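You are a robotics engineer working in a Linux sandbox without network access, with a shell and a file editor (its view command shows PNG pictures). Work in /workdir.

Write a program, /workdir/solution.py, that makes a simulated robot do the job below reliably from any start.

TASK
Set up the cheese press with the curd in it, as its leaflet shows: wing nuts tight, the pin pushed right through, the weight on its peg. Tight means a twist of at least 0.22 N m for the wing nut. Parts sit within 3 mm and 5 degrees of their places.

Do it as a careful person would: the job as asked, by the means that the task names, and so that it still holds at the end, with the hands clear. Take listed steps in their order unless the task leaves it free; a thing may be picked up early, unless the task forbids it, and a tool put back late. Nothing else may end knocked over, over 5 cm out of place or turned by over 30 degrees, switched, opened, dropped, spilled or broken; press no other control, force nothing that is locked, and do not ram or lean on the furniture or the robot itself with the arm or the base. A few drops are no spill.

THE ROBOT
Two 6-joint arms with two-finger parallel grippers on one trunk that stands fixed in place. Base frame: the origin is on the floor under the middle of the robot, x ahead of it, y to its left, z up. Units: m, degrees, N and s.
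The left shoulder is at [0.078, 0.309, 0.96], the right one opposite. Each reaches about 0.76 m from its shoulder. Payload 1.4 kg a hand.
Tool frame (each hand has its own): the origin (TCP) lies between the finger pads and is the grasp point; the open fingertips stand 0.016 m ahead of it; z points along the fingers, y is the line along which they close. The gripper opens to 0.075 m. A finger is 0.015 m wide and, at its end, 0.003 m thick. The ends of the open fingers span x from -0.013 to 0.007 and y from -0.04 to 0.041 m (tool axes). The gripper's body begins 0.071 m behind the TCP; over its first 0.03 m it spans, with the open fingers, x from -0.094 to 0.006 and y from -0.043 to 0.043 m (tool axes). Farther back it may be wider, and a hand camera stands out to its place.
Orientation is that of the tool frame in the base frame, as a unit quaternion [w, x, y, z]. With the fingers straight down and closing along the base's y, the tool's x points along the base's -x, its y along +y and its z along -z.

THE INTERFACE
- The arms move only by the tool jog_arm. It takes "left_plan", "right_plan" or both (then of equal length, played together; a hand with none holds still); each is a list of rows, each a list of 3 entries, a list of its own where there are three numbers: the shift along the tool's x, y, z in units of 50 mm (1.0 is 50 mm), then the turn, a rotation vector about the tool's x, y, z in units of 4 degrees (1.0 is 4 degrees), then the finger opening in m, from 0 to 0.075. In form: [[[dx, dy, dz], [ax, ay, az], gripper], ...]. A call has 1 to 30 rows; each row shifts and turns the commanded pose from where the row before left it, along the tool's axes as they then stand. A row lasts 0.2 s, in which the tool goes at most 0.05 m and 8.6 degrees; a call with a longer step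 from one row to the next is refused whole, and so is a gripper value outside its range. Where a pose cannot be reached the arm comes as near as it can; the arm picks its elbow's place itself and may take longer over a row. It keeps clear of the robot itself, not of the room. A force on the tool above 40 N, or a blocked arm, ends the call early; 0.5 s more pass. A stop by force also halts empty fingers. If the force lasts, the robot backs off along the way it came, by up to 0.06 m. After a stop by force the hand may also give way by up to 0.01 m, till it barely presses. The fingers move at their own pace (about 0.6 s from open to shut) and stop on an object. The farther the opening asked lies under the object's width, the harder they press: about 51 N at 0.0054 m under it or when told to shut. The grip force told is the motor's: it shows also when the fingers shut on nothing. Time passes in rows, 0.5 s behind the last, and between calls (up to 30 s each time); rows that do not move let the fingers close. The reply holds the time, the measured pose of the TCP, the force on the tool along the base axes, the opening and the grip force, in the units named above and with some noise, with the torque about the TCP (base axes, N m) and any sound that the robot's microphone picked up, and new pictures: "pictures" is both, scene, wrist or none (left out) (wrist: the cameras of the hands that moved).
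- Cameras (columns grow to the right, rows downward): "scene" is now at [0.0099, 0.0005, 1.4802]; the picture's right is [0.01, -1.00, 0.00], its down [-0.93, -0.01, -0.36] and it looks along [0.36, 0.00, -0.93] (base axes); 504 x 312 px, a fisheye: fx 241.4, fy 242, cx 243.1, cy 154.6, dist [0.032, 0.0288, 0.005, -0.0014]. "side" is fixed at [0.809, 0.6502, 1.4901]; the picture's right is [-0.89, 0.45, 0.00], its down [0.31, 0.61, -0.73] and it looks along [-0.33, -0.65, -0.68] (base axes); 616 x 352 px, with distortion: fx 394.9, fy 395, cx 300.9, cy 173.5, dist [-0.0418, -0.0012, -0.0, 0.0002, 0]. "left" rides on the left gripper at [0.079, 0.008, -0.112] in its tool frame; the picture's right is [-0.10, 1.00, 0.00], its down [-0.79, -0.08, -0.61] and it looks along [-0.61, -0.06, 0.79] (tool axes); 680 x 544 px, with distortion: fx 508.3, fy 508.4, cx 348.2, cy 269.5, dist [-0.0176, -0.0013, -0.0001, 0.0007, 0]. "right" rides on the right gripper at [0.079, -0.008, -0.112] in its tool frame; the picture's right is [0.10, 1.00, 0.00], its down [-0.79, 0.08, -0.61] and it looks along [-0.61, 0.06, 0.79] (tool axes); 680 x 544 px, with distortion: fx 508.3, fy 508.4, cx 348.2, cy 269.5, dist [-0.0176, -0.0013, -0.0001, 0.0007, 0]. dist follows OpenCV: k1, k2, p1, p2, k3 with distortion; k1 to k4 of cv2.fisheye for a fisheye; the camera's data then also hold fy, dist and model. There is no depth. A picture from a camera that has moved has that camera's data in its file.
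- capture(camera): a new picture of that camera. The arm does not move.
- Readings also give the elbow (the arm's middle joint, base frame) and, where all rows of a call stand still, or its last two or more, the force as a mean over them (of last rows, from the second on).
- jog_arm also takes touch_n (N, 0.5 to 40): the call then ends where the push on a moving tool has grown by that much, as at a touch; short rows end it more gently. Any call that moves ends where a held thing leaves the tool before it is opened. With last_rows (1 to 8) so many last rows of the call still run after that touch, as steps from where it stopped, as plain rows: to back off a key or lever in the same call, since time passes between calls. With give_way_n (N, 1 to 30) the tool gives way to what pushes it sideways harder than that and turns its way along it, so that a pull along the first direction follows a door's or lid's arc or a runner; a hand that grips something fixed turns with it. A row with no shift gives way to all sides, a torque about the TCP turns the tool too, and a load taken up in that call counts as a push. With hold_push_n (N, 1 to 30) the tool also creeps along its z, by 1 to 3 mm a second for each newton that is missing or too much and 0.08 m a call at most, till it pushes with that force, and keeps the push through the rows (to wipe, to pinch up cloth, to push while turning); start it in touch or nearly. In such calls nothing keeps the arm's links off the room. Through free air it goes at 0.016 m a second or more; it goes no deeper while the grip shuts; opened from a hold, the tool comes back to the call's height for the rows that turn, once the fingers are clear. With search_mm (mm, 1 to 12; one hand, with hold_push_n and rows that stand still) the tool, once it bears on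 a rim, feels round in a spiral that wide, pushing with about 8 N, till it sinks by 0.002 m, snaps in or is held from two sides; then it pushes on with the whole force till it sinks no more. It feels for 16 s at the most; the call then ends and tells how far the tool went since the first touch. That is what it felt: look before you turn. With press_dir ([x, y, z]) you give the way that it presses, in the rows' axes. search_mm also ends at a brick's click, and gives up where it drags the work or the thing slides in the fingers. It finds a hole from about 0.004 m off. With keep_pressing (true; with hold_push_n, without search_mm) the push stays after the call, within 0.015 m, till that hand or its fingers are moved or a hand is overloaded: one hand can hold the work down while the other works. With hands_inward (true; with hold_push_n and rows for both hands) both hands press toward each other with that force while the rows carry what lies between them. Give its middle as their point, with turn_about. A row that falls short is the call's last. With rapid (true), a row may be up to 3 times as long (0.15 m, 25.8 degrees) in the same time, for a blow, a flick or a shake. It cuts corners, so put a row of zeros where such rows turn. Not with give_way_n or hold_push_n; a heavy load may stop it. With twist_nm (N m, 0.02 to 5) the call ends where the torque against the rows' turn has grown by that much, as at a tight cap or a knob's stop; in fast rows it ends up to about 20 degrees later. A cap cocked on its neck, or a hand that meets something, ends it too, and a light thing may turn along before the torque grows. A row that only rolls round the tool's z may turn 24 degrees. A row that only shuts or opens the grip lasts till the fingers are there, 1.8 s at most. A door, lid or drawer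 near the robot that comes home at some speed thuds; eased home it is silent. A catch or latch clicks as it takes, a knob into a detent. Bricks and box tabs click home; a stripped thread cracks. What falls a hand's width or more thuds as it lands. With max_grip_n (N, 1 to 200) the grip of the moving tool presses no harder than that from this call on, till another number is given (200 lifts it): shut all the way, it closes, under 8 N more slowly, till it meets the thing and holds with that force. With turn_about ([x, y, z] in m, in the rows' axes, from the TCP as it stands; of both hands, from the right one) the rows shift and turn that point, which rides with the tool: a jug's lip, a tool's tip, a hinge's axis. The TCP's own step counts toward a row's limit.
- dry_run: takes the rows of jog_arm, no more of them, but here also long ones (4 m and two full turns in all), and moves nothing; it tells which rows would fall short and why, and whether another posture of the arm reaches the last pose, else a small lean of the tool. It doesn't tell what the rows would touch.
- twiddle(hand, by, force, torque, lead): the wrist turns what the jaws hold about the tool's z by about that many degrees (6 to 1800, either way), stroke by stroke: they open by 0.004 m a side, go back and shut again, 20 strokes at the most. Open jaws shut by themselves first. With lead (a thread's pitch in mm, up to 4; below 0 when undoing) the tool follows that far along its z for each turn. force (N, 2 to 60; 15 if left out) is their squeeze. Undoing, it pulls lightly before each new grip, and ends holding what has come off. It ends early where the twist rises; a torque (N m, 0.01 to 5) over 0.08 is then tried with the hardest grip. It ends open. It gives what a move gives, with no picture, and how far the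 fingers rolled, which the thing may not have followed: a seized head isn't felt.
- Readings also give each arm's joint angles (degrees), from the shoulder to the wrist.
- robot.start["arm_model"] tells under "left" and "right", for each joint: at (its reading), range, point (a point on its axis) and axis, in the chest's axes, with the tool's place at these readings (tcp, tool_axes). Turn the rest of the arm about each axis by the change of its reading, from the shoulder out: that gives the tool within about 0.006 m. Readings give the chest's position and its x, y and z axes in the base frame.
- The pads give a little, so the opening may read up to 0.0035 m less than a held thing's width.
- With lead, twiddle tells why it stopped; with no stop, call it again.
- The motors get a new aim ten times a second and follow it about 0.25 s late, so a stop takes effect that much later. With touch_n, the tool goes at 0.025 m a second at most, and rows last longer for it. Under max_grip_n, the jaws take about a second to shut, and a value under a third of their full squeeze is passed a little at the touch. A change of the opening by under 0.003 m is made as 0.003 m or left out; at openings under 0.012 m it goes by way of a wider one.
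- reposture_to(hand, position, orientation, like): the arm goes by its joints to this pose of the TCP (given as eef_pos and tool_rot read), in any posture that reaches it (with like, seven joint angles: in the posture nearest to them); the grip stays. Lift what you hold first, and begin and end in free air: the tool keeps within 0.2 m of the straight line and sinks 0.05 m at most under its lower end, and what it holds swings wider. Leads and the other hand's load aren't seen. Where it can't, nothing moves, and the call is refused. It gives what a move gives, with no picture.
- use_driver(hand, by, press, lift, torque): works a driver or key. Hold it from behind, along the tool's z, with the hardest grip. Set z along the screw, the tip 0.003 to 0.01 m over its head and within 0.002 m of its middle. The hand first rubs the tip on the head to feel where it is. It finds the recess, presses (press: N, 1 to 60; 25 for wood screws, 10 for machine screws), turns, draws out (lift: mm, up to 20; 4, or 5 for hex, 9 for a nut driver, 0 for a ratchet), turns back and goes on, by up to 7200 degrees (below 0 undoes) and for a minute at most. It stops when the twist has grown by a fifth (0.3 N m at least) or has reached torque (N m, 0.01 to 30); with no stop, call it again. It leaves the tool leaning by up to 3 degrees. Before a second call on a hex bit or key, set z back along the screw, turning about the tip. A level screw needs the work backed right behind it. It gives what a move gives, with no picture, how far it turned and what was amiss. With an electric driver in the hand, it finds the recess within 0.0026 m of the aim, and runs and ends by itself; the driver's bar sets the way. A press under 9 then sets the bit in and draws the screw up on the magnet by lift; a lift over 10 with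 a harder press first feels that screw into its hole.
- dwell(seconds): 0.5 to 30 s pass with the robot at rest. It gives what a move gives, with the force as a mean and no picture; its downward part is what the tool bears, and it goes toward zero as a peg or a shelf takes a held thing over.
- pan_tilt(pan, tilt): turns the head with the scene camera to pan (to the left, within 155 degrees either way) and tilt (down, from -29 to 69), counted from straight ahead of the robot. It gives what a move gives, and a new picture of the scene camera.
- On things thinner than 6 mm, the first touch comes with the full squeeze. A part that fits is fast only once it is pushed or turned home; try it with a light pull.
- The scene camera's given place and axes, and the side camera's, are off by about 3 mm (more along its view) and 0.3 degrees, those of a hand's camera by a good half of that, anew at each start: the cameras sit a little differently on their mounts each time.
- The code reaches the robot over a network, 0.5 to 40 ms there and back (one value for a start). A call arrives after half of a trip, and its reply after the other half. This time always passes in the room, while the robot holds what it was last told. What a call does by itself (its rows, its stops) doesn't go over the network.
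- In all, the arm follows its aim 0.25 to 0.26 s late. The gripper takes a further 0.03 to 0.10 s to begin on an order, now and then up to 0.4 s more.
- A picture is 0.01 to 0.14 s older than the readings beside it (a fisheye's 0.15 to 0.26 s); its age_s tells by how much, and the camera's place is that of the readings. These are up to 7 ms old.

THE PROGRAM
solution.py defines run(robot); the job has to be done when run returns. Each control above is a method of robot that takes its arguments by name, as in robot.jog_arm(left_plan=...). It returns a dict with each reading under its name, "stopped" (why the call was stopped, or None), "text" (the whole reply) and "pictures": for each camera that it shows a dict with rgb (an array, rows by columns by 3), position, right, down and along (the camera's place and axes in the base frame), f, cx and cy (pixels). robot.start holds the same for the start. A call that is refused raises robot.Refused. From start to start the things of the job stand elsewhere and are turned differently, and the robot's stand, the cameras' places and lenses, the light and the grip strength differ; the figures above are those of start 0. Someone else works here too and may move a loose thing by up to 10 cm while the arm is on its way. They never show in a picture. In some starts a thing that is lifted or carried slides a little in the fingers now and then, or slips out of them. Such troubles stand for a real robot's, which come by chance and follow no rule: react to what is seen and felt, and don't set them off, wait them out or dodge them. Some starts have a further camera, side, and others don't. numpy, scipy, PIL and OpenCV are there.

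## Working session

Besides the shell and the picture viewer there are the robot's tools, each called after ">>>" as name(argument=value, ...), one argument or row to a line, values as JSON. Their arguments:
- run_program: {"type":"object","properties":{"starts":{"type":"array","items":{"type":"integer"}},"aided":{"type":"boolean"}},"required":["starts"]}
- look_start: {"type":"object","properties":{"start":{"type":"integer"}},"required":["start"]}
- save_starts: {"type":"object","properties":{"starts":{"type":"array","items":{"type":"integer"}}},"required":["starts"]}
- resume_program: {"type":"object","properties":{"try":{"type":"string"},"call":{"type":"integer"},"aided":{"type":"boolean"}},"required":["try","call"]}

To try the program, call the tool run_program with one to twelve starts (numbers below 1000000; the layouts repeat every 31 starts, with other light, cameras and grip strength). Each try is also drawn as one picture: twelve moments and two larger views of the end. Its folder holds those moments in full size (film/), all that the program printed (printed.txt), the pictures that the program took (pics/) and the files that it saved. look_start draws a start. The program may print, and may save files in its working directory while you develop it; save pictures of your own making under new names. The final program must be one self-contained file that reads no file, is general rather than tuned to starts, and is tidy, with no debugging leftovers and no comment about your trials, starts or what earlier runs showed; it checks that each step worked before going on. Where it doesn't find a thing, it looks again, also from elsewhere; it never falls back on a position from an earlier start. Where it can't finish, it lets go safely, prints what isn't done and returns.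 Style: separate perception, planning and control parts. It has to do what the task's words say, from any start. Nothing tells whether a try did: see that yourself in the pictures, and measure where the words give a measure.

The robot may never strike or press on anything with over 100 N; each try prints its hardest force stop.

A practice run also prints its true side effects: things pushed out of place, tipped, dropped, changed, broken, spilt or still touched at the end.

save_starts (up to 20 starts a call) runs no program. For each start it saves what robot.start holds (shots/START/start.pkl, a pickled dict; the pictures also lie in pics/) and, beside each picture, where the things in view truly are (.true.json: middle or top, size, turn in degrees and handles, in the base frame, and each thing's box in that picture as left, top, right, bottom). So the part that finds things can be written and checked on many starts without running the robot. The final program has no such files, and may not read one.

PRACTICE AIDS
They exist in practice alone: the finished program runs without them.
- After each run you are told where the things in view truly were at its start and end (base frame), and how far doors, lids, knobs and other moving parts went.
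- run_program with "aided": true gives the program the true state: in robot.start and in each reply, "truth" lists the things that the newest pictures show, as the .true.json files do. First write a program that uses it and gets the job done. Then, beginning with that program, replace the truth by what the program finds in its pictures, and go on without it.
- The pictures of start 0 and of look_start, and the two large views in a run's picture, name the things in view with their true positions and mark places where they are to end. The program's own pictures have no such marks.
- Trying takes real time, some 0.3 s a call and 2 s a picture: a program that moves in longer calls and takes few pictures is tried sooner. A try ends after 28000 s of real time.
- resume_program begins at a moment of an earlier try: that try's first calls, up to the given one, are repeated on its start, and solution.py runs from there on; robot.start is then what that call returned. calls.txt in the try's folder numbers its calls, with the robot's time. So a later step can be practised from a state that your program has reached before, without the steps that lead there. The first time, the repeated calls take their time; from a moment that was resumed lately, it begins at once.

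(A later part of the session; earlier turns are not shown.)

```bash
cd /workdir && cat src/52_moves.py src/90_job.py
```

```text
class Pinch:
    """A way to take a part, in millimetres: where, along which line the fingers close, how wide it
    is there, and how far the fingertips pass that place. The hand may come from any side of that
    line. A skewed pinch comes turned about the part's length, and rolls the part straight."""

    def __init__(self, point, closing, width, bite, cost=0, margin=9, skew=0, exact=True):
        self.point, self.width, self.cost, self.exact = np.array(point) * MM, width * MM, cost, exact
        self.opening = min(WIDE_OPEN, (width + 2 * margin) * MM)
        self.closing = unit(closing)
        first = unit(np.cross(closing, X if abs(closing[2]) else Z))
        ways = rotation(self.closing * np.arange(0, 360, 15)[:, None] * DEG) @ first
        axes = np.array([np.c_[np.cross(y, z), y, z] for y in both(self.closing) for z in ways])
        self.holds = pose_of(axes, self.point + axes[..., 2] * (bite * MM - FINGERTIP))
        self.takes = turn(X * skew * DEG, self.point) @ self.holds


def skewed(point, closing, width, bite):
    return [Pinch(point, closing, width, bite, 3 + abs(skew) / 10, 9, skew, False) for skew in (-38, -20, 20, 38)]


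PINCHES = {
    "base": [Pinch((0, 0, z), Y, 8, 13, z / 12, 12) for z in (60, 80, 95, 110)],
    "dish": [Pinch((48.7, 0, 13), X, 3, 6, margin=6)],
    "mould": [Pinch((0, 0, 38), Y, 67, 10), Pinch((31.7, 0, 44), X, 4, 8, 4)],
    "curd": [Pinch((0, 0, 32), Y, 54, 5), Pinch((0, 0, 20), Y, 54, 8, 4, exact=False)],
    "follower": [Pinch((0, 0, 21), Y, 28, 6), Pinch((0, 0, 7), Y, 58, 4, 4, 7, exact=False)],
    "pillar": [Pinch((0, 0, 72), Y, 26, 9), Pinch((0, 0, 55), Y, 26, 8, 1, 6)],
    "bridge": [Pinch((x, 0, 10), Y, 38, 6, abs(x + 5) / 30) for x in (-45, -5, 25)]
    + [Pinch((PIVOT[0], 0, 48), Y, 31, 10, 1), Pinch((10, 0, 8), Z, 16, 8, 2, exact=False)]
    + [Pinch((PIVOT[0], y, 48), X, 22, 8, 2) for y in both(11.5)],
    "nut": [Pinch((0, 0, 7), rotation(Z * yaw * DEG) @ Y, 17, 4.5, abs(yaw) / 20) for yaw in (0, -25, 25)]
    + [Pinch((0, 0, 13), X, 37, 5, 4, exact=False), Pinch((0, 0, 5.5), Z, 11, 5, 3, 6, exact=False)],
    "plunger": [Pinch((0, 0, 51), Y, 22, 6.5), Pinch((0, 0, 51), Y, 22, 5, 1.5, 5)],
    "lever": [Pinch((x, 0, 13), Y, 14, 8, abs(x - 10) / 40) for x in (-30, 10, 50)]
    + [Pinch((x, 0, 11), Z, 22, 4.5, 2, exact=False) for x in (-40, 0, 40)]
    + [Pinch((LEVER_PEG, 0, 31), X, 8, 6, 4, exact=False)]
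    + skewed((0, 0, 14), Y, 14, 5) + skewed((0, 0, 11), Z, 22, 2),
    "pin": [Pinch((0, 0, 10), Y, 16, 5.5), Pinch((0, 0, 10), X, 18.6, 5.5, 0.5)],
    "weight": [Pinch((0, 0, 16), Y, 44, 9), Pinch((0, 0, 16), Y, 44, 8, 1.5, 5)],
}
SQUEEZE = {"base": 20, "mould": 13, "curd": 4.8, "weight": 45}
BURDEN = {"weight": 3.2, "curd": 0.9, "dish": 1, "bridge": 1, "mould": 0.6, "lever": 0.5}
BACK = 0.045


class Seat:
    """Where a part belongs on another, in millimetres.

    The part comes from the way and is this deep in its fit when it sits; one stroke takes it in by its
    entry. Its foci are what has to meet the fit. A drop is a height from which it may be let go.
    """

    def __init__(self, kind, host, place, depth, entry=4.5, foci=((0, 0, 0),), way=Z, drops=(0,)):
        self.kind, self.host, self.way, self.depth, self.entry = kind, host, way, depth * MM, entry * MM
        self.pose = pose_of(rotation(align(Z, way)), np.array(place) * MM)
        self.foci, self.drops = np.array(foci) * MM, np.array(drops) * MM
        self.turns = symmetries("dish" if kind in ROUND + ("nut", "pin") else kind)
        self.thing = None


def seats():
    """The leaflet's steps in their order."""
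    bridge, lever = DECK + 92, np.subtract(PIVOT, LEVER_HOLE)
    return [Seat("dish", "base", (PRESS_AXIS, 0, DECK), 7, 7.5),
            Seat("mould", "dish", (0, 0, 4), 4),
            Seat("curd", "mould", (0, 0, 3), 49, 27, drops=(22, 26, 30)),
            Seat("follower", "mould", (0, 0, 43), 9, 9.5),
            *[Seat("pillar", "base", (x, 0, DECK), ROD_TOP - DECK) for x in RODS],
            Seat("bridge", "base", (PRESS_AXIS, 0, bridge), ROD_TOP - bridge, foci=grid(both(ROD_SPAN), [0], [0])),
            *[Seat("nut", "base", (x, 0, bridge + 16), ROD_TOP - bridge - 16) for x in RODS],
            Seat("plunger", "bridge", (0, 0, -19), 35),
            Seat("lever", "bridge", (lever[0], 0, lever[1]), 22, foci=[(LEVER_HOLE[0], 0, 0)]),
            Seat("pin", "bridge", (PIVOT[0], -15.5, PIVOT[1]), 37, foci=[(0, 0, -37)], way=-Y),
            Seat("weight", "lever", (LEVER_PEG, 0, 22), 16)]


def tool_costs(space, stations, gap):
    """How awkward each run of tool poses is; infinite where it is out of reach or blocked.

    The first two poses of a run are checked for room, with the fingers this far apart.
    """
    costs = np.full(stations.shape[:-3], np.inf)
    index = np.nonzero(stations[..., 0, 2, 2] < 0.15)
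    joints = space.chain.solve(stations[index])
    spare = space.chain.spare(joints).min(axis=1)
    radius = norm((stations[index][:, 0, :3, 3] - space.chain.foot)[:, :2])
    keep = (spare > 3 * DEG) & (radius > 0.2) & (np.abs(joints[:, 0, 0]) < 85 * DEG)
    index, joints, spare = tuple(i[keep] for i in index), joints[keep], spare[keep]
    room = space.room(joints[:, 0], hand_probes(gap))
    room[room > 3 * MM] = np.minimum(room[room > 3 * MM], space.room(joints[room > 3 * MM, 1], hand_probes(gap)))
    tilt = angle_between(stations[index][:, 0, :3, 2], -Z)
    costs[index] = (np.interp(spare / DEG, [3, 10, 25], [4, 1, 0]) + (tilt / (50 * DEG)) ** 2
                    + ((joints[:, 0, 4] - 90 * DEG) / (45 * DEG)) ** 2 + (joints[:, 0, 5] / (140 * DEG)) ** 2
                    + np.where(room > 3 * MM, np.interp(room / MM, [3, 7, 15], [5, 2, 0]), np.inf))
    return costs


def pick_costs(space, poses, takes, opening):
    """A table by take and by pose of the part."""
    tools = poses @ takes[:, None]
    return tool_costs(space, np.stack([tools, tools @ shift(-Z * BACK), shift(Z * BACK) @ tools], axis=2), opening)


def place_costs(space, goals, holds, width, stroke):
    """A table by hold and by goal; the part comes in over the stroke."""
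    tools = goals @ holds[:, None]
    stations = np.stack([tools, shift(stroke) @ tools, tools @ shift(-Z * 0.035)], axis=2)
    return tool_costs(space, stations, min(WIDE_OPEN, width + 0.01))


class Goal:
    """The poses in which a part may be put down, what each costs, and the stroke that leads there."""

    def __init__(self, poses, stroke, costs=0, exact=False):
        self.poses, self.stroke, self.costs, self.exact = poses, stroke, costs, exact

    def table(self, space, holds, width):
        return place_costs(space, self.poses, holds, width, self.stroke) + self.costs


def goal_of(seat, host_pose):
    way = spin(host_pose, seat.way)
    poses = shift(way * seat.drops[:, None])[:, None] @ host_pose @ seat.pose @ seat.turns
    return Goal(poses.reshape(-1, 4, 4), way * (seat.depth + 0.015 - seat.drops[0]),
                np.repeat(seat.drops / 0.008, len(seat.turns)), exact=True)


class Docking:
    """A held part on its way into its seat; its lift is how far it still has to go."""

    def __init__(self, space, thing, host, seat, width):
        self.thing, self.host, self.seat = thing, host, seat
        goal = goal_of(seat, host.pose())
        costs = goal.table(space, inverse(thing.local())[None], width)[0]
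        if costs.min() == np.inf:
            raise Trouble(f"the {thing.kind} does not reach its place as it is held")
        drop, turned = divmod(np.argmin(costs), len(seat.turns))
        self.home, self.drop, self.eyes = seat.pose @ seat.turns[turned], seat.drops[drop], [thing.parent]

    def way(self):
        """The direction out of the seat."""
        return spin(self.host.pose(), self.seat.way)

    def pose(self, lift):
        return self.host.pose() @ shift(self.seat.way * lift) @ self.home

    def tool(self, lift):
        return self.pose(lift) @ inverse(self.thing.local())

    def errors(self, postures):
        """The part's lift, how far it is off to the side, and its tilt."""
        pose = inverse(self.host.pose()) @ self.thing.pose(postures)
        offsets = carry(pose, self.seat.foci) - carry(self.home, self.seat.foci)
        lifts = offsets @ self.seat.way
        return lifts.mean(), norm(offsets - np.outer(lifts, self.seat.way)).max(), angle_between(pose[:3, 2], self.home[:3, 2])

    def settle(self, postures):
        """The part is let go: it stays where it is held, but straight and down on its seat."""
        offset = carry(inverse(self.host.pose()) @ self.thing.pose(postures), self.seat.foci).mean(axis=0)
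        offset -= carry(self.home, self.seat.foci).mean(axis=0)
        offset -= self.seat.way * (offset @ self.seat.way)
        self.thing.assume(shift(offset) @ self.home, spread_of(0.7, 0.7), self.host)

    def sights(self, others):
        """Places just off the part and off the others, where they are about to meet."""
        bodies = [[(self.thing.shape, self.pose(self.seat.depth))], [(t.shape, t.pose()) for t in others]]
        found = []
        for own, facing in (bodies, bodies[::-1]):
            points = np.vstack([carry(pose, shape.skin[:, 0] + 0.003 * shape.skin[:, 1]) for shape, pose in own])
            foci = carry(self.pose(self.seat.depth), self.seat.foci)
            gaps = np.min([shape.distance(carry(inverse(pose), points)) for shape, pose in facing], axis=0)
            found.append(points[np.argsort(gaps + 0.3 * norm(points[:, None] - foci).min(axis=1))[:80:2]])
        return np.vstack(found)


class Take:
    """A hand's pinch on a part: the tool's pose in the part's axes as it comes, and as it holds."""

    def __init__(self, cost, hand=None, pinch=None, take=None, hold=None):
        self.cost, self.hand, self.pinch, self.take, self.hold = cost, hand, pinch, take, hold

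    def attach(self, thing, tool, gap):
        """The fingers have shut on the part: they centre it, turn it to their pads, and squash the curd."""
        pose = inverse(tool) @ thing.pose()
        pose = turn(align(spin(pose @ self.hold, Y), Y), carry(pose, self.take[:3, 3])) @ pose
        pose = shift(-Y * carry(pose, self.hold[:3, 3])[1]) @ pose
        if thing.kind == "curd":
            pose = pose @ turn(align(Y, self.hold[:3, 1]))
        thing.assume(pose, spread_of([2.5, 1, 2.5], [1.5, 5, 2]), self.hand, inverse(pose)[:3, 3])
        thing.shape = squashed_curd(gap) if thing.kind == "curd" else thing.shape


class Mover:
    """Chooses the hand and the pinch that bring a part to a goal, by way of the table if need be."""

    def __init__(self, scene, postures, thing):
        self.scene, self.postures, self.thing, self.kind = scene, postures, thing, thing.kind
        self.turns, self.placings = symmetries(thing.kind), {}

    def placing(self, hand, pinch, goal):
        """The cost of the best way to the goal for each hold."""
        if (hand, pinch, goal) not in self.placings:
            space = Space(self.scene, hand, self.postures, [self.thing], self.scene.press())
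            costs = goal.table(space, pinch.holds, pinch.width).min(axis=1)
            if self.kind == "nut" and goal.exact:
                costs += np.where(pinch.holds[:, 2, 2] < -0.95, 8 * abs(1 + pinch.holds[:, 2, 2]) ** 0.5, np.inf)
            self.placings[hand, pinch, goal] = costs
        return self.placings[hand, pinch, goal]

    def take(self, pose, goal, hands=HANDS):
        """The best take of the part at a pose that brings it to the goal."""
        best, stand_in = Take(np.inf), Thing(self.kind, pose, FREE)
        for hand in hands:
            space = Space(self.scene, hand, self.postures, [self.thing], [stand_in])
            space.bodies.append((stand_in.shape, pose, space.nearer))
            if norm((stand_in.middle() - space.chain.foot)[:2]) > 0.72 + stand_in.shape.reach:
                continue
            for pinch in PINCHES[self.kind]:
                if pinch.cost >= best.cost or goal.exact and not pinch.exact:
                    continue
                placing = pinch.cost + self.placing(hand, pinch, goal)
                worth = np.flatnonzero(placing < best.cost)
                costs = pick_costs(space, pose @ self.turns, pinch.takes[worth], pinch.opening) + placing[worth, None]
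                if costs.size and costs.min() < best.cost:
                    row, column = np.unravel_index(np.argmin(costs), costs.shape)
                    best = Take(costs.min(), hand, pinch, *(self.turns[column] @ tools[worth[row]]
                                                            for tools in (pinch.takes, pinch.holds)))
        return best

    def stages(self, count, keep_clear=()):
        """Goals on free and level places, within easy reach."""
        scene, shape, rng = self.scene, self.thing.shape, self.scene.rng
        space, found = Space(scene, "left", self.postures, [self.thing, *scene.all("board")]), []
        space.bodies += [(*body, 1) for body in keep_clear]
        rests = [resting(self.kind, down) for down in RESTS[self.kind][:1 + (self.kind in ("plunger", "pillar"))]]
        for place in rng.permutation(scene.cells(0.02)):
            reach = min(norm(place - limb.chain.foot[:2]) for limb in scene.limbs.values())
            pose = shift([*place, scene.ground(place[None])[0]]) @ turn(Z * rng.uniform(0, 2 * np.pi))
            pose = pose @ rests[rng.integers(len(rests))]
            points = carry(pose, shape.sparse)
            rim = (points[:, None, :2] + grid(*[both(0.012)] * 2)).reshape(-1, 2)
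            if 0.27 < reach < 0.47 and rim[:, 0].min() > scene.table.near + 0.03 and np.ptp(scene.ground(rim)) == 0:
                points[:, 2] = np.maximum(points[:, 2], TABLE_TOP + 0.03)
                if space.distance(points).min() > 0.029 and scene.ground(rim)[0] < TABLE_TOP + 0.02:
                    found.append(Goal(pose @ self.turns[::3 if self.kind in ROUND else 1], Z * 0.03))
            if len(found) == count:
                break
        return found

    def plan(self, goal):
        """The first take, and the stage to which it goes if it cannot go straight to the goal."""
        pose = self.thing.pose()
        best, cost = (self.take(pose, goal), None), np.inf
        if best[0].cost < 11:
            return best
        cost = best[0].cost
        for number, stage in enumerate(self.stages(40)):
            if number > 8 and cost < 25:
                break
            first = self.take(pose, stage)
            total = first.cost + 3 + (min(self.take(stage.poses[0], goal).cost, 40) if first.cost < cost else 0)
            if total < cost:
                best, cost = (first, stage), total
        if not best[0].hand:
            raise Trouble(f"no hand can take the {self.kind}")
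        return best


class Turning:
    """Half turns of a nut on its rod: the hand, its hold, and the nut's yaw on the base at which they end."""

    YAWS = -np.arange(24) * 15 * DEG

    def __init__(self, scene, postures, base_pose, seat, nut=None):
        self.cost, self.pinch = np.inf, PINCHES["nut"][0]
        holds = self.pinch.holds[(self.pinch.holds[:, 2, 2] < -0.8) & (self.pinch.holds[:, 1, 1] > 0)]
        tools = base_pose @ seat.pose @ turn(Z * self.YAWS[:, None]) @ holds[:, None]
        stations = np.stack([tools, tools @ shift(-Z * BACK)], axis=2)
        for hand in HANDS:
            costs = tool_costs(Space(scene, hand, postures, [nut], scene.press()), stations, self.pinch.opening)
            arcs = np.max([np.roll(costs, steps, axis=1) for steps in range(13)], axis=0)
            if arcs.min() < self.cost:
                row, column = np.unravel_index(np.argmin(arcs), arcs.shape)
                self.cost, self.hand, self.hold, self.end = arcs.min(), hand, holds[row], self.YAWS[column]

    def take(self, nut):
        """The take that begins the next stroke, and the angle from there to the stroke's end."""
        yaw = np.arctan2(*nut.local()[1::-1, 0]) - self.end
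        angle = (yaw - 20 * DEG) % np.pi + 20 * DEG
        hold = turn(Z * (min(angle, np.pi) - yaw)) @ self.hold
        return Take(self.cost, self.hand, self.pinch, hold, hold), min(angle, np.pi)


def rod_tops(base):
    return carry(base, np.array([(x, 0, ROD_TOP) for x in RODS]) * MM)


class Drag:
    """Pulls at a rod that bring the base to where the hands can turn the nuts."""

    GYRATION = 0.13

    def __init__(self, scene, base):
        self.scene, self.base = scene, base
        rim = base.shape.edges[:, 0]
        self.rim = thinned(rim[rim[:, 2] < MM], 0.015) + Z * 0.006
        self.feet = np.array([limb.chain.foot[:2] for limb in scene.limbs.values()])

    def costs(self, poses):
        """How poorly the base stands at each pose: its rods out of reach, its weight near the edge."""
        reach = norm(rod_tops(poses)[..., None, :2] - self.feet).min(axis=-1)
        loads = carry(poses, np.array([(0, 0, 0), (0.06, 0, 0), (PRESS_AXIS * MM - 0.02, 0, 0)]))[..., 0].min(axis=-1)
        return (np.sum(np.maximum(reach - 0.42, 0) ** 2, axis=-1) / 0.03 ** 2
                + (np.maximum(self.scene.table.near + 0.06 - loads, 0) / 0.012) ** 2)

    def gaps(self, poses, things):
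        points = carry(poses, self.rim)
        gaps = [t.shape.distance(carry(inverse(t.pose()), points + Z * up)) for t in things for up in (0, 0.014)]
        return np.min(gaps + [self.scene.room_distance(points + Z * 0.03)], axis=(0, -1))

    def pulls(self, pose, things):
        """For both rods and many directions: rod, shift and the base's pose after each step of the pull."""
        rods, angles = grid(np.array(RODS) * MM, np.arange(0, 360, 12) * DEG).T
        ways, poses = np.c_[np.cos(angles), np.sin(angles), 0 * rods], np.tile(pose, (len(rods), 1, 1))
        least, step, found = min(0.008, self.gaps(pose, things) - 0.5 * MM), 0.01, []
        for count in range(1, 25):
            arms = np.cross(Z, poses[:, :3, 0] * rods[:, None])
            swing = np.sum(arms * ways, axis=1) * step / (self.GYRATION ** 2 + rods ** 2)
            poses = shift(ways * step - arms * swing[:, None]) @ turn(Z * swing[:, None], poses[:, :3, 3]) @ poses
            free = (self.gaps(poses, things) > least) & (poses[:, 0, 3] > self.scene.table.near + 0.04)
            rods, ways, poses = rods[free], ways[free], poses[free]
            found += [(rod, way * step * count, after) for rod, way, after in zip(rods, ways, poses) if count > 1]
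            if not free.any():
                break
        return found

    def grasp(self, postures, rod, way, after):
        """The best take of a rod for a pull."""
        best, about = Take(np.inf), shift(X * rod) @ symmetries("dish")
        for hand, pinch in itertools.product(HANDS, PINCHES["base"]):
            spaces = [Space(self.scene, hand, postures, without, [self.base]) for without in ([], [self.base])]
            spaces[1].bodies.append((self.base.shape, after, spaces[1].nearer))
            costs = pinch.cost + pick_costs(spaces[0], self.base.pose() @ about, pinch.takes, pinch.opening)
            rows, columns = np.nonzero(costs < min(best.cost, 30))
            takes = about[columns] @ pinch.takes[rows]
            costs = costs[rows, columns] + pick_costs(spaces[1], (shift(way) @ self.base.pose())[None], takes,
                                                      pinch.opening)[:, 0]
            if costs.size and costs.min() < best.cost:
                best = Take(costs.min(), hand, pinch, *[takes[np.argmin(costs)]] * 2)
        return best

    def plan(self, things):
        """Pulls worth making, the best first, looking one pull ahead."""
        now, pulls = self.costs(self.base.pose()), self.pulls(self.base.pose(), things)
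        if now < 1 or not pulls:
            return []
        costs = self.costs(np.array([after for *_, after in pulls])) + [3 * norm(way) for _, way, _ in pulls]
        if costs.min() > 1.5:
            for i in {*np.argsort(costs)[:6], *self.scene.rng.permutation(len(pulls))[:14]}:
                ahead = [after for *_, after in self.pulls(pulls[i][2], things)] + [pulls[i][2]]
                costs[i] = min(costs[i], self.costs(np.array(ahead)).min() + 1 + 0.02 * costs[i])
        return [pulls[i] for i in np.argsort(costs)[:30] if costs[i] < now - 0.5]


# ======================================================================================
# The job
# ======================================================================================

class Job:
    """The leaflet's steps, each checked and tried again if it goes wrong."""

    def __init__(self, robot):
        self.hands, self.seats = Hands(robot), seats()
        self.rig, self.scene = self.hands.rig, self.hands.scene

    def survey(self):
        hands, scene = self.hands, self.scene
        scene.unseen_height = 0.16
        hands.park()
        head_view = self.rig.look_from_head()
        scene.learn_table(head_view)
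        scene.learn_things(head_view, hands.look_round(8))
        scene.unseen_height = 0
        for thing in scene.things:
            thing.recentre()

    def bring_base(self):
        base, = self.scene.all("base")
        drag = Drag(self.scene, base)
        for _ in range(5):
            self.hands.park()
            for rod, way, after in drag.plan(self.scene.loose()):
                take = drag.grasp(self.rig.postures(), rod, way, after)
                if take.hand:
                    break
            else:
                return
            self.hands.drag(base, take, way)
            base.assume(after, LEVEL)
            self.hands.inspect(base, 0.06)

    def fetch(self, seat):
        """Takes a part in a way in which it reaches its seat; tells the arm that holds it."""
        hands, scene = self.hands, self.scene
        host = scene.all(seat.host)[0]
        place = carry(host.pose(), seat.pose[:3, 3])
        thing = min((t for t in scene.loose() if t.kind == seat.kind), key=lambda t: norm(t.middle() - place))
        for _ in range(6):
            if not hands.inspect(thing, 0.04) and not hands.inspect(thing, 0.13):
                raise Trouble(f"the {thing.kind} is not to be seen")
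            parked = {hand: Posture(arm.limb, hands.PARK, 0, WIDE_OPEN) for hand, arm in hands.arms.items()}
            take, stage = Mover(scene, parked, thing).plan(goal_of(seat, host.pose()))
            if hands.pick(thing, take):
                if not stage:
                    return hands.arms[take.hand]
                hands.put_down(hands.arms[take.hand], stage)
        raise Trouble(f"the {thing.kind} cannot be brought to its place")

    def install(self, seat):
        arm = self.fetch(seat)
        docking = self.hands.present(arm, seat)
        self.hands.insert(arm, docking)
        self.hands.leave(arm, docking)
        seat.thing = docking.thing
        self.hands.park(self.hands.arms[other_than(arm.hand)])
```

```bash
cd /workdir && cat dev/harness.py dev/x_run.py dev/dry.py dev/fake.py dev/hv.py dev/ed.py
```

```text
# ---------------- dev harness ----------------
import pickle, sys, types, os, time, glob, io
np.set_printoptions(suppress=True, precision=1, linewidth=200)
_G = globals()
class _P(pickle.Pickler):
    def persistent_id(self, o):
        if isinstance(o, type) and _G.get(o.__name__) is o and o.__module__ == __name__: return ('g', o.__name__)
        if o is pose_of: return ('g', 'pose_of')
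        if isinstance(o, Shape) and o in SHAPES.values(): return ('s', next(k for k, v in SHAPES.items() if v is o))
        if isinstance(o, Pinch): return ('p', *next((k, v.index(o)) for k, v in PINCHES.items() if o in v))
        if o is _S.get('robot'): return ('r',)
        if isinstance(o, Sheet): return ('n',)
class _U(pickle.Unpickler):
    def persistent_load(self, p):
        return _G[p[1]] if p[0] == 'g' else SHAPES[p[1]] if p[0] == 's' else PINCHES[p[1]][p[2]] if p[0] == 'p' else _S.get('robot') if p[0] == 'r' else None
_S = {'n': 0, 'robot': object()}
def _vget(v):
    return dict(lens=v.lens, camera=v.camera, postures=v.postures, png=cv2.imencode('.png', v.rgb, [cv2.IMWRITE_PNG_COMPRESSION, 1])[1])
def _vset(v, d):
    l = d['lens']; rgb = cv2.imdecode(d['png'], 1)
    View.__init__(v, dict(rgb=rgb, f=1, cx=0, cy=0), d['camera'], {}); v.lens, v.postures = l, d['postures']
View.__getstate__, View.__setstate__ = _vget, _vset
Table.__getstate__ = lambda t: {k: v for k, v in t.__dict__.items() if k not in ('sheet', 'blue')}
def dump(o, path):
    with open(path, 'wb') as f: _P(f).dump(o)
def undump(path):
    with open(path, 'rb') as f: return _U(f).load()
def now(): return _S['job'].rig.reading['t']
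def say(*a): print(f'{now():.0f}', *a, flush=True)
def checkpoint(label, **extra):
    job = _S['job']; job.rig.note(job.rig.robot.dwell(seconds=0.5)); job.rig.reading = {k: v for k, v in job.rig.reading.items() if k != 'pictures'}
    dump((job, label, extra), f'ck_{now():.1f}_{label}.pkl'); say('== CK', label, 'call', job.rig.calls, 'cpu %.0f' % time.process_time())
class Tap:
    def __init__(s, robot): s._r = robot; s.start = robot.start; s.Refused = robot.Refused
    def __getattr__(s, name):
        def call(**k):
            r = getattr(s._r, name)(**k); rig = _S['job'].rig; rig.calls = getattr(rig, 'calls', 0) + 1
            notes = [l for l in r.get('text', '').split('\n') if (l.split(':')[0] not in r or isinstance(r[l.split(':')[0]], str)) and l.strip()]
            if notes and name != 'capture': say('  NOTE', name, ' | '.join(notes)[:400])
            return r
        return call
def begin(robot):
    robot = _S['robot'] = Tap(robot); t = robot.start['t']
    if t < 0.01:
        _S['job'] = Job(robot); return _S['job'], None, {}
    start = os.getcwd().split('_start')[-1].split('_')[0]
    found = sorted((abs(float(os.path.basename(p).split('_')[1]) - t) > 0.2, -os.path.getmtime(p), p) for p in glob.glob(f'/workdir/runs/*_start{start}*/ck_*.pkl'))
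    for bad, _, path in found:
        job, label, extra = undump(path)
        off = max(norm(np.array(job.rig.reading[h + '_eef_pos']) - robot.start[h + '_eef_pos']) for h in HANDS)
        if off < 0.002 or bad: break
    print('resume', path, t, 'off %.1f mm' % (off / MM)); assert not bad
    fresh = seats()
    for a, b in zip(fresh, job.seats): a.thing = b.thing
    for a in job.rig.arms.values():
        if not hasattr(a, 'friction'): a.friction, a.play = Friction(), np.zeros(6)
    for x in job.scene.things: x.shape = x.shape if x.parent in HANDS and x.kind == 'curd' else SHAPES[x.kind]
    job.seats = fresh; _S['job'] = job
    job.rig.calls = min((abs(float(c[1]) - t), int(c[0])) for c in map(str.split, open(os.path.dirname(path) + '/calls.txt')) if c[3] == 'dwell')[1]
    return job, label, extra
_follow = Scene.follow
def _logged(self, views, free, seen=None, reaches=(8, 4, 3)):
    if 'job' not in _S: return _follow(self, views, free, seen, reaches)
    before = [t.middle(views[-1].postures) for t in free]
    _follow(self, views, free, seen, reaches)
    if free and _S.get('log', True) and not (seen and len(free) > 1 and reaches != (3, 3)):
        _S['n'] += 1; t = free[-1]; dump((self, views, free, seen, reaches), f'v{_S["n"]:03d}.pkl')
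        _S['last'] = f'v{_S["n"]} {t.kind} fit ' + '/'.join('%.2f' % self.fit(t, [v]) for v in views)
        if not seen or len(free) == 1: say(' ', _S['last'], 'moved', (t.middle(views[-1].postures) - before[-1]) / MM)
Scene.follow = _logged
def trace(cls, name, show):
    f = getattr(cls, name)
    def g(self, *a, **k):
        r = f(self, *a, **k); s = show(self, r, *a, **k)
        if s: say(s)
        return r
    setattr(cls, name, g)
def _tools(h): return ' '.join(f'{k[0]}{(a.joints() / DEG).round().astype(int)}' for k, a in h.arms.items())
trace(Hands, 'measure', lambda s, r, d, *a, **k: f'  {_S["last"]} host {s.scene.fit(d.host, [])*0:.0f} lift {r[0]/MM:.1f}/{d.seat.depth/MM:.0f} aside {r[1]/MM:.1f} tilt {r[2]/DEG:.1f} inhand {d.thing.error.value[:3]/MM}{d.thing.error.value[3:]/DEG}'.replace(' host 0', ''))
trace(Rig, 'grip', lambda s, r, a, o, f=None: f'  grip {a.hand} gap {a.gap/MM:.1f} force {s.reading[a.hand + "_gripper_force"]}' if o == 0 else '')
trace(Mover, 'plan', lambda s, r, g: f'plan {s.kind} {r[0].hand} pinch {PINCHES[s.kind].index(r[0].pinch)} cost {r[0].cost:.1f} tilt {angle_between((s.thing.pose() @ r[0].take)[:3, 2], -Z)/DEG:.0f}' + (' -> stage' if r[1] else ''))
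trace(Hands, 'inspect', lambda s, r, t, rad: f'inspect {t.kind} {r} at {t.middle()/MM} yaw {np.arctan2(t.pose()[1,0], t.pose()[0,0])/DEG:.1f} tilt {angle_between(t.pose()[:3,2], Z)/DEG:.1f}')
trace(Drag, 'grasp', lambda s, r, p, rod, way, after: r.hand and f'drag {r.hand} rod {rod/MM:.0f} way {way/MM} cost {r.cost:.1f} z {r.pinch.point[2]/MM:.0f} from {s.base.pose()[:2,3]/MM} {np.arctan2(s.base.pose()[1,0], s.base.pose()[0,0])/DEG:.1f} to {after[:2,3]/MM} {np.arctan2(after[1,0], after[0,0])/DEG:.1f}')
trace(Hands, 'reach_for', lambda s, r, arm, t, take: f'  reach {r} miss {(inverse(t.pose() @ take.take) @ arm.tool())[:3, 3] / MM}')
trace(Rig, 'stroke', lambda s, r, arm, st, tool, short=0: f'    stroke {short/MM:.0f} miss {(carry(arm.tool(), st.focus) - carry(st.before(tool, short), st.focus))/MM}')
trace(Hands, 'watch', lambda s, r, *a, **k: '' if r else '  NO VIEWPOINT')
UNTIL = 7
def run(robot):
    job, label, extra = begin(robot)
    try:
        if label is None:
            job.survey(); checkpoint('survey')
            say([k for k in COUNTS if len(job.scene.all(k)) < COUNTS[k]], 'missing')
        if label in (None, 'survey'):
            job.bring_base(); checkpoint('base')
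        for i, seat in enumerate(job.seats[:UNTIL]):
            if not seat.thing:
                job.install(seat); checkpoint(f'{i}{seat.kind}')
    except Trouble as e:
        say('TROUBLE', e, job.rig.reading.get('text', '')[:150])
"""dry run without perception: dry.py [-v] START|ckpath ...  (runs /workdir/solution.py's run on the kinematic fake)"""
import sys, os, runpy, pickle, traceback; sys.path[:0] = ['/workdir/dev', '/workdir/tmp']
import numpy as np, fake
def dry(arg, verbose):
    G = {'__name__': 'sol'}; exec(compile(open('/workdir/solution.py').read(), 'solution.py', 'exec'), G); S = G['_S']
    s = int(arg.split('_start')[1].split('/')[0]) if '/' in arg else int(arg)
    robot = fake.Fake(s % 31); DEG = G['DEG']
    class V:
        def __init__(v, cam, post): v.camera, v.postures = cam, post
        def pose(v): return v.camera.pose(v.postures)
    G['Rig'].look = lambda r, h: V(r.arms[h].limb.camera, r.postures())
    G['Scene'].follow = lambda *a, **k: None; G['Scene'].fit = lambda *a: 1; G['Scene'].locate = lambda *a: True; S['last'] = ''
    G['checkpoint'] = lambda label, **k: G['say']('== CK', label) if verbose else None
    if not verbose:
        G['say'] = lambda *a: print(*[str(x)[:110] for x in a]) if any(w in str(a) for w in ('TROUBLE', 'NO VIEW', 'stage', 'not done', 'again')) else None
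    reach = G['Hands'].reach_for
    def reach_for(h, arm, t, take): robot.width = take.pinch.width - 0.001; return reach(h, arm, t, take)
    G['Hands'].reach_for = reach_for
    def begin(_):
        S['robot'] = robot
        if '/' in arg:
            job, label, extra = G['undump'](arg); fresh = G['seats']()
            for a, b in zip(fresh, job.seats): a.thing = b.thing
            job.seats = fresh
            for h, a in job.rig.arms.items():
                if not hasattr(a, 'friction'): a.friction, a.play = G['Friction'](), np.zeros(6)
                robot.T[h], robot.q[h] = a.command_pose.copy(), a.posture.read.copy()
            robot.r.update(job.rig.reading)
        else:
            import sv
            _, sc, _ = sv.found(s); job, label, extra = G['Job'](robot), 'survey', {}
            job.scene.table.__dict__.update(near=sc.table.near, left=sc.table.left, right=sc.table.right, leaflets=sc.table.leaflets)
            S['job'] = job; job.scene.unseen_height = 0.16; job.hands.park(); job.scene.unseen_height = 0
            job.scene.things = [G['Thing'](t.kind, t.pose(), G['FREE']) for t in sc.things]
        S['job'] = job
        return job, label, extra
    G['begin'] = begin; t0 = os.times()[0]
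    try: G['run'](robot)
    except Exception: print(traceback.format_exc()[-900:])
    print(f'--- {s}: t {robot.r["t"]:.0f} cpu {os.times()[0]-t0:.0f} done {sum(bool(x.thing) for x in S["job"].seats)}', flush=True)
if __name__ == '__main__':
    os.chdir('/workdir/tmp')
    for a in sys.argv[1:]:
        if a != '-v': dry(a, '-v' in sys.argv)
"""kinematic stand-in for the robot: catches bugs before a real run"""
import pickle,sys,numpy as np
sys.path.insert(0,'/workdir/dev'); import lib as L
from scipy.spatial.transform import Rotation
class Fake:
    class Refused(Exception): pass
    width=0.01
    def __init__(s,n):
        s.start=pickle.load(open(f'/workdir/shots/{n}/start.pkl','rb')); s.r={k:v for k,v in s.start.items() if k!='pictures'}; s.r['text']=''; s.r['stopped']=None
        s.c={h:L.Chain(s.start,h) for h in L.HANDS}; s.T={h:L.read_tool(s.start,h) for h in L.HANDS}; s.q={h:s.c[h].solve(s.T[h]) for h in L.HANDS}
    def jog_arm(s,left_plan=None,right_plan=None,**k):
        for h,rows in(('left',left_plan),('right',right_plan)):
            if not rows: continue
            assert len(rows)<=30
            for d,w,g in rows:
                assert np.linalg.norm(d)<=1.0 and np.linalg.norm(w)*4<=(8.6 if np.hypot(w[0],w[1])>1e-9 else 24) and 0<=g<=0.075
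                s.T[h]=s.T[h]@L.pose_of(L.rotation(np.array(w)*4*L.DEG),np.array(d)*0.05); c=s.c[h].solve(s.T[h]); assert np.isfinite(c).all()
                p=np.array([0.45,1.4,1.2,1.1,0.8,0.95])*L.DEG; s.q[h]=np.clip(s.q[h],c-p,c+p); s.r['t']+=0.2
            T=s.c[h].tool(s.q[h]); x,y,z,w=Rotation.from_matrix(T[:3,:3]).as_quat()
            s.r.update({h+'_eef_pos':T[:3,3],h+'_tool_rot':[w,x,y,z],h+'_joint angles':np.insert(s.q[h]/L.DEG,2,0),h+'_finger_gap':max(g,s.width if g==0 else 0),h+'_mean force':[0,0,0]})
        s.r['t']+=0.5
        return dict(s.r)
    def capture(s,camera): return dict(pictures=s.start['pictures'])
    def pan_tilt(s,**k): return dict(s.r)
    dwell=twiddle=pan_tilt
"""viewer of logged fits:  hv.py RUN n[:half_mm] ...   (n = v-number; 'w' for half -> whole picture)"""
import sys; sys.path.insert(0,'/workdir/dev')
from hlib import *
import hlib, viz
def rundir(r): return sorted(glob.glob(f'/workdir/runs/{r}*'))[-1]
def get(r,n): return undump(f'{rundir(r)}/v{int(n):03d}.pkl')
if __name__=='__main__':
    ims=[]; size=int(os.environ.get('S',400))
    for a in sys.argv[2:]:
        n,_,half=a.partition(':'); sc,views,free,seen,_r=get(sys.argv[1],n); t=free[-1]
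        for v in views:
            c=t.middle(v.postures)
            if os.environ.get('AT'): c=carry(t.pose(v.postures),np.array(eval(os.environ['AT']))*MM)
            ims.append(viz.overlay(v,seen or sc.things,sc.things,None if half=='w' else c,float(half)*MM if half not in('','w') else t.shape.reach*1.4+0.01,size,label=f'{n} {v.camera.parent}',dots=not os.environ.get('RAW'),hand=bool(os.environ.get('HAND'))))
    viz.sheet(ims,min(len(ims),int(os.environ.get('N',4))))
def sub(path, old, new, count=1):
    path = '/workdir/' + (path if '/' in path else 'src/' + path)
    import glob
    path, = glob.glob(path + '*') if not path.endswith('.py') else [path]
    s = open(path).read()
    assert old in s, (path, old)
    open(path, 'w').write(s.replace(old, new, count))
def cut(path, first, last, new):
    """replace from the start of `first` up to (not including) `last`"""
    import glob
    path = '/workdir/' + (path if '/' in path else 'src/' + path)
    path, = glob.glob(path + '*') if not path.endswith('.py') else [path]
    s = open(path).read(); i = s.index(first); j = s.index(last, i) if last else len(s)
    open(path, 'w').write(s[:i] + new + s[j:])
```

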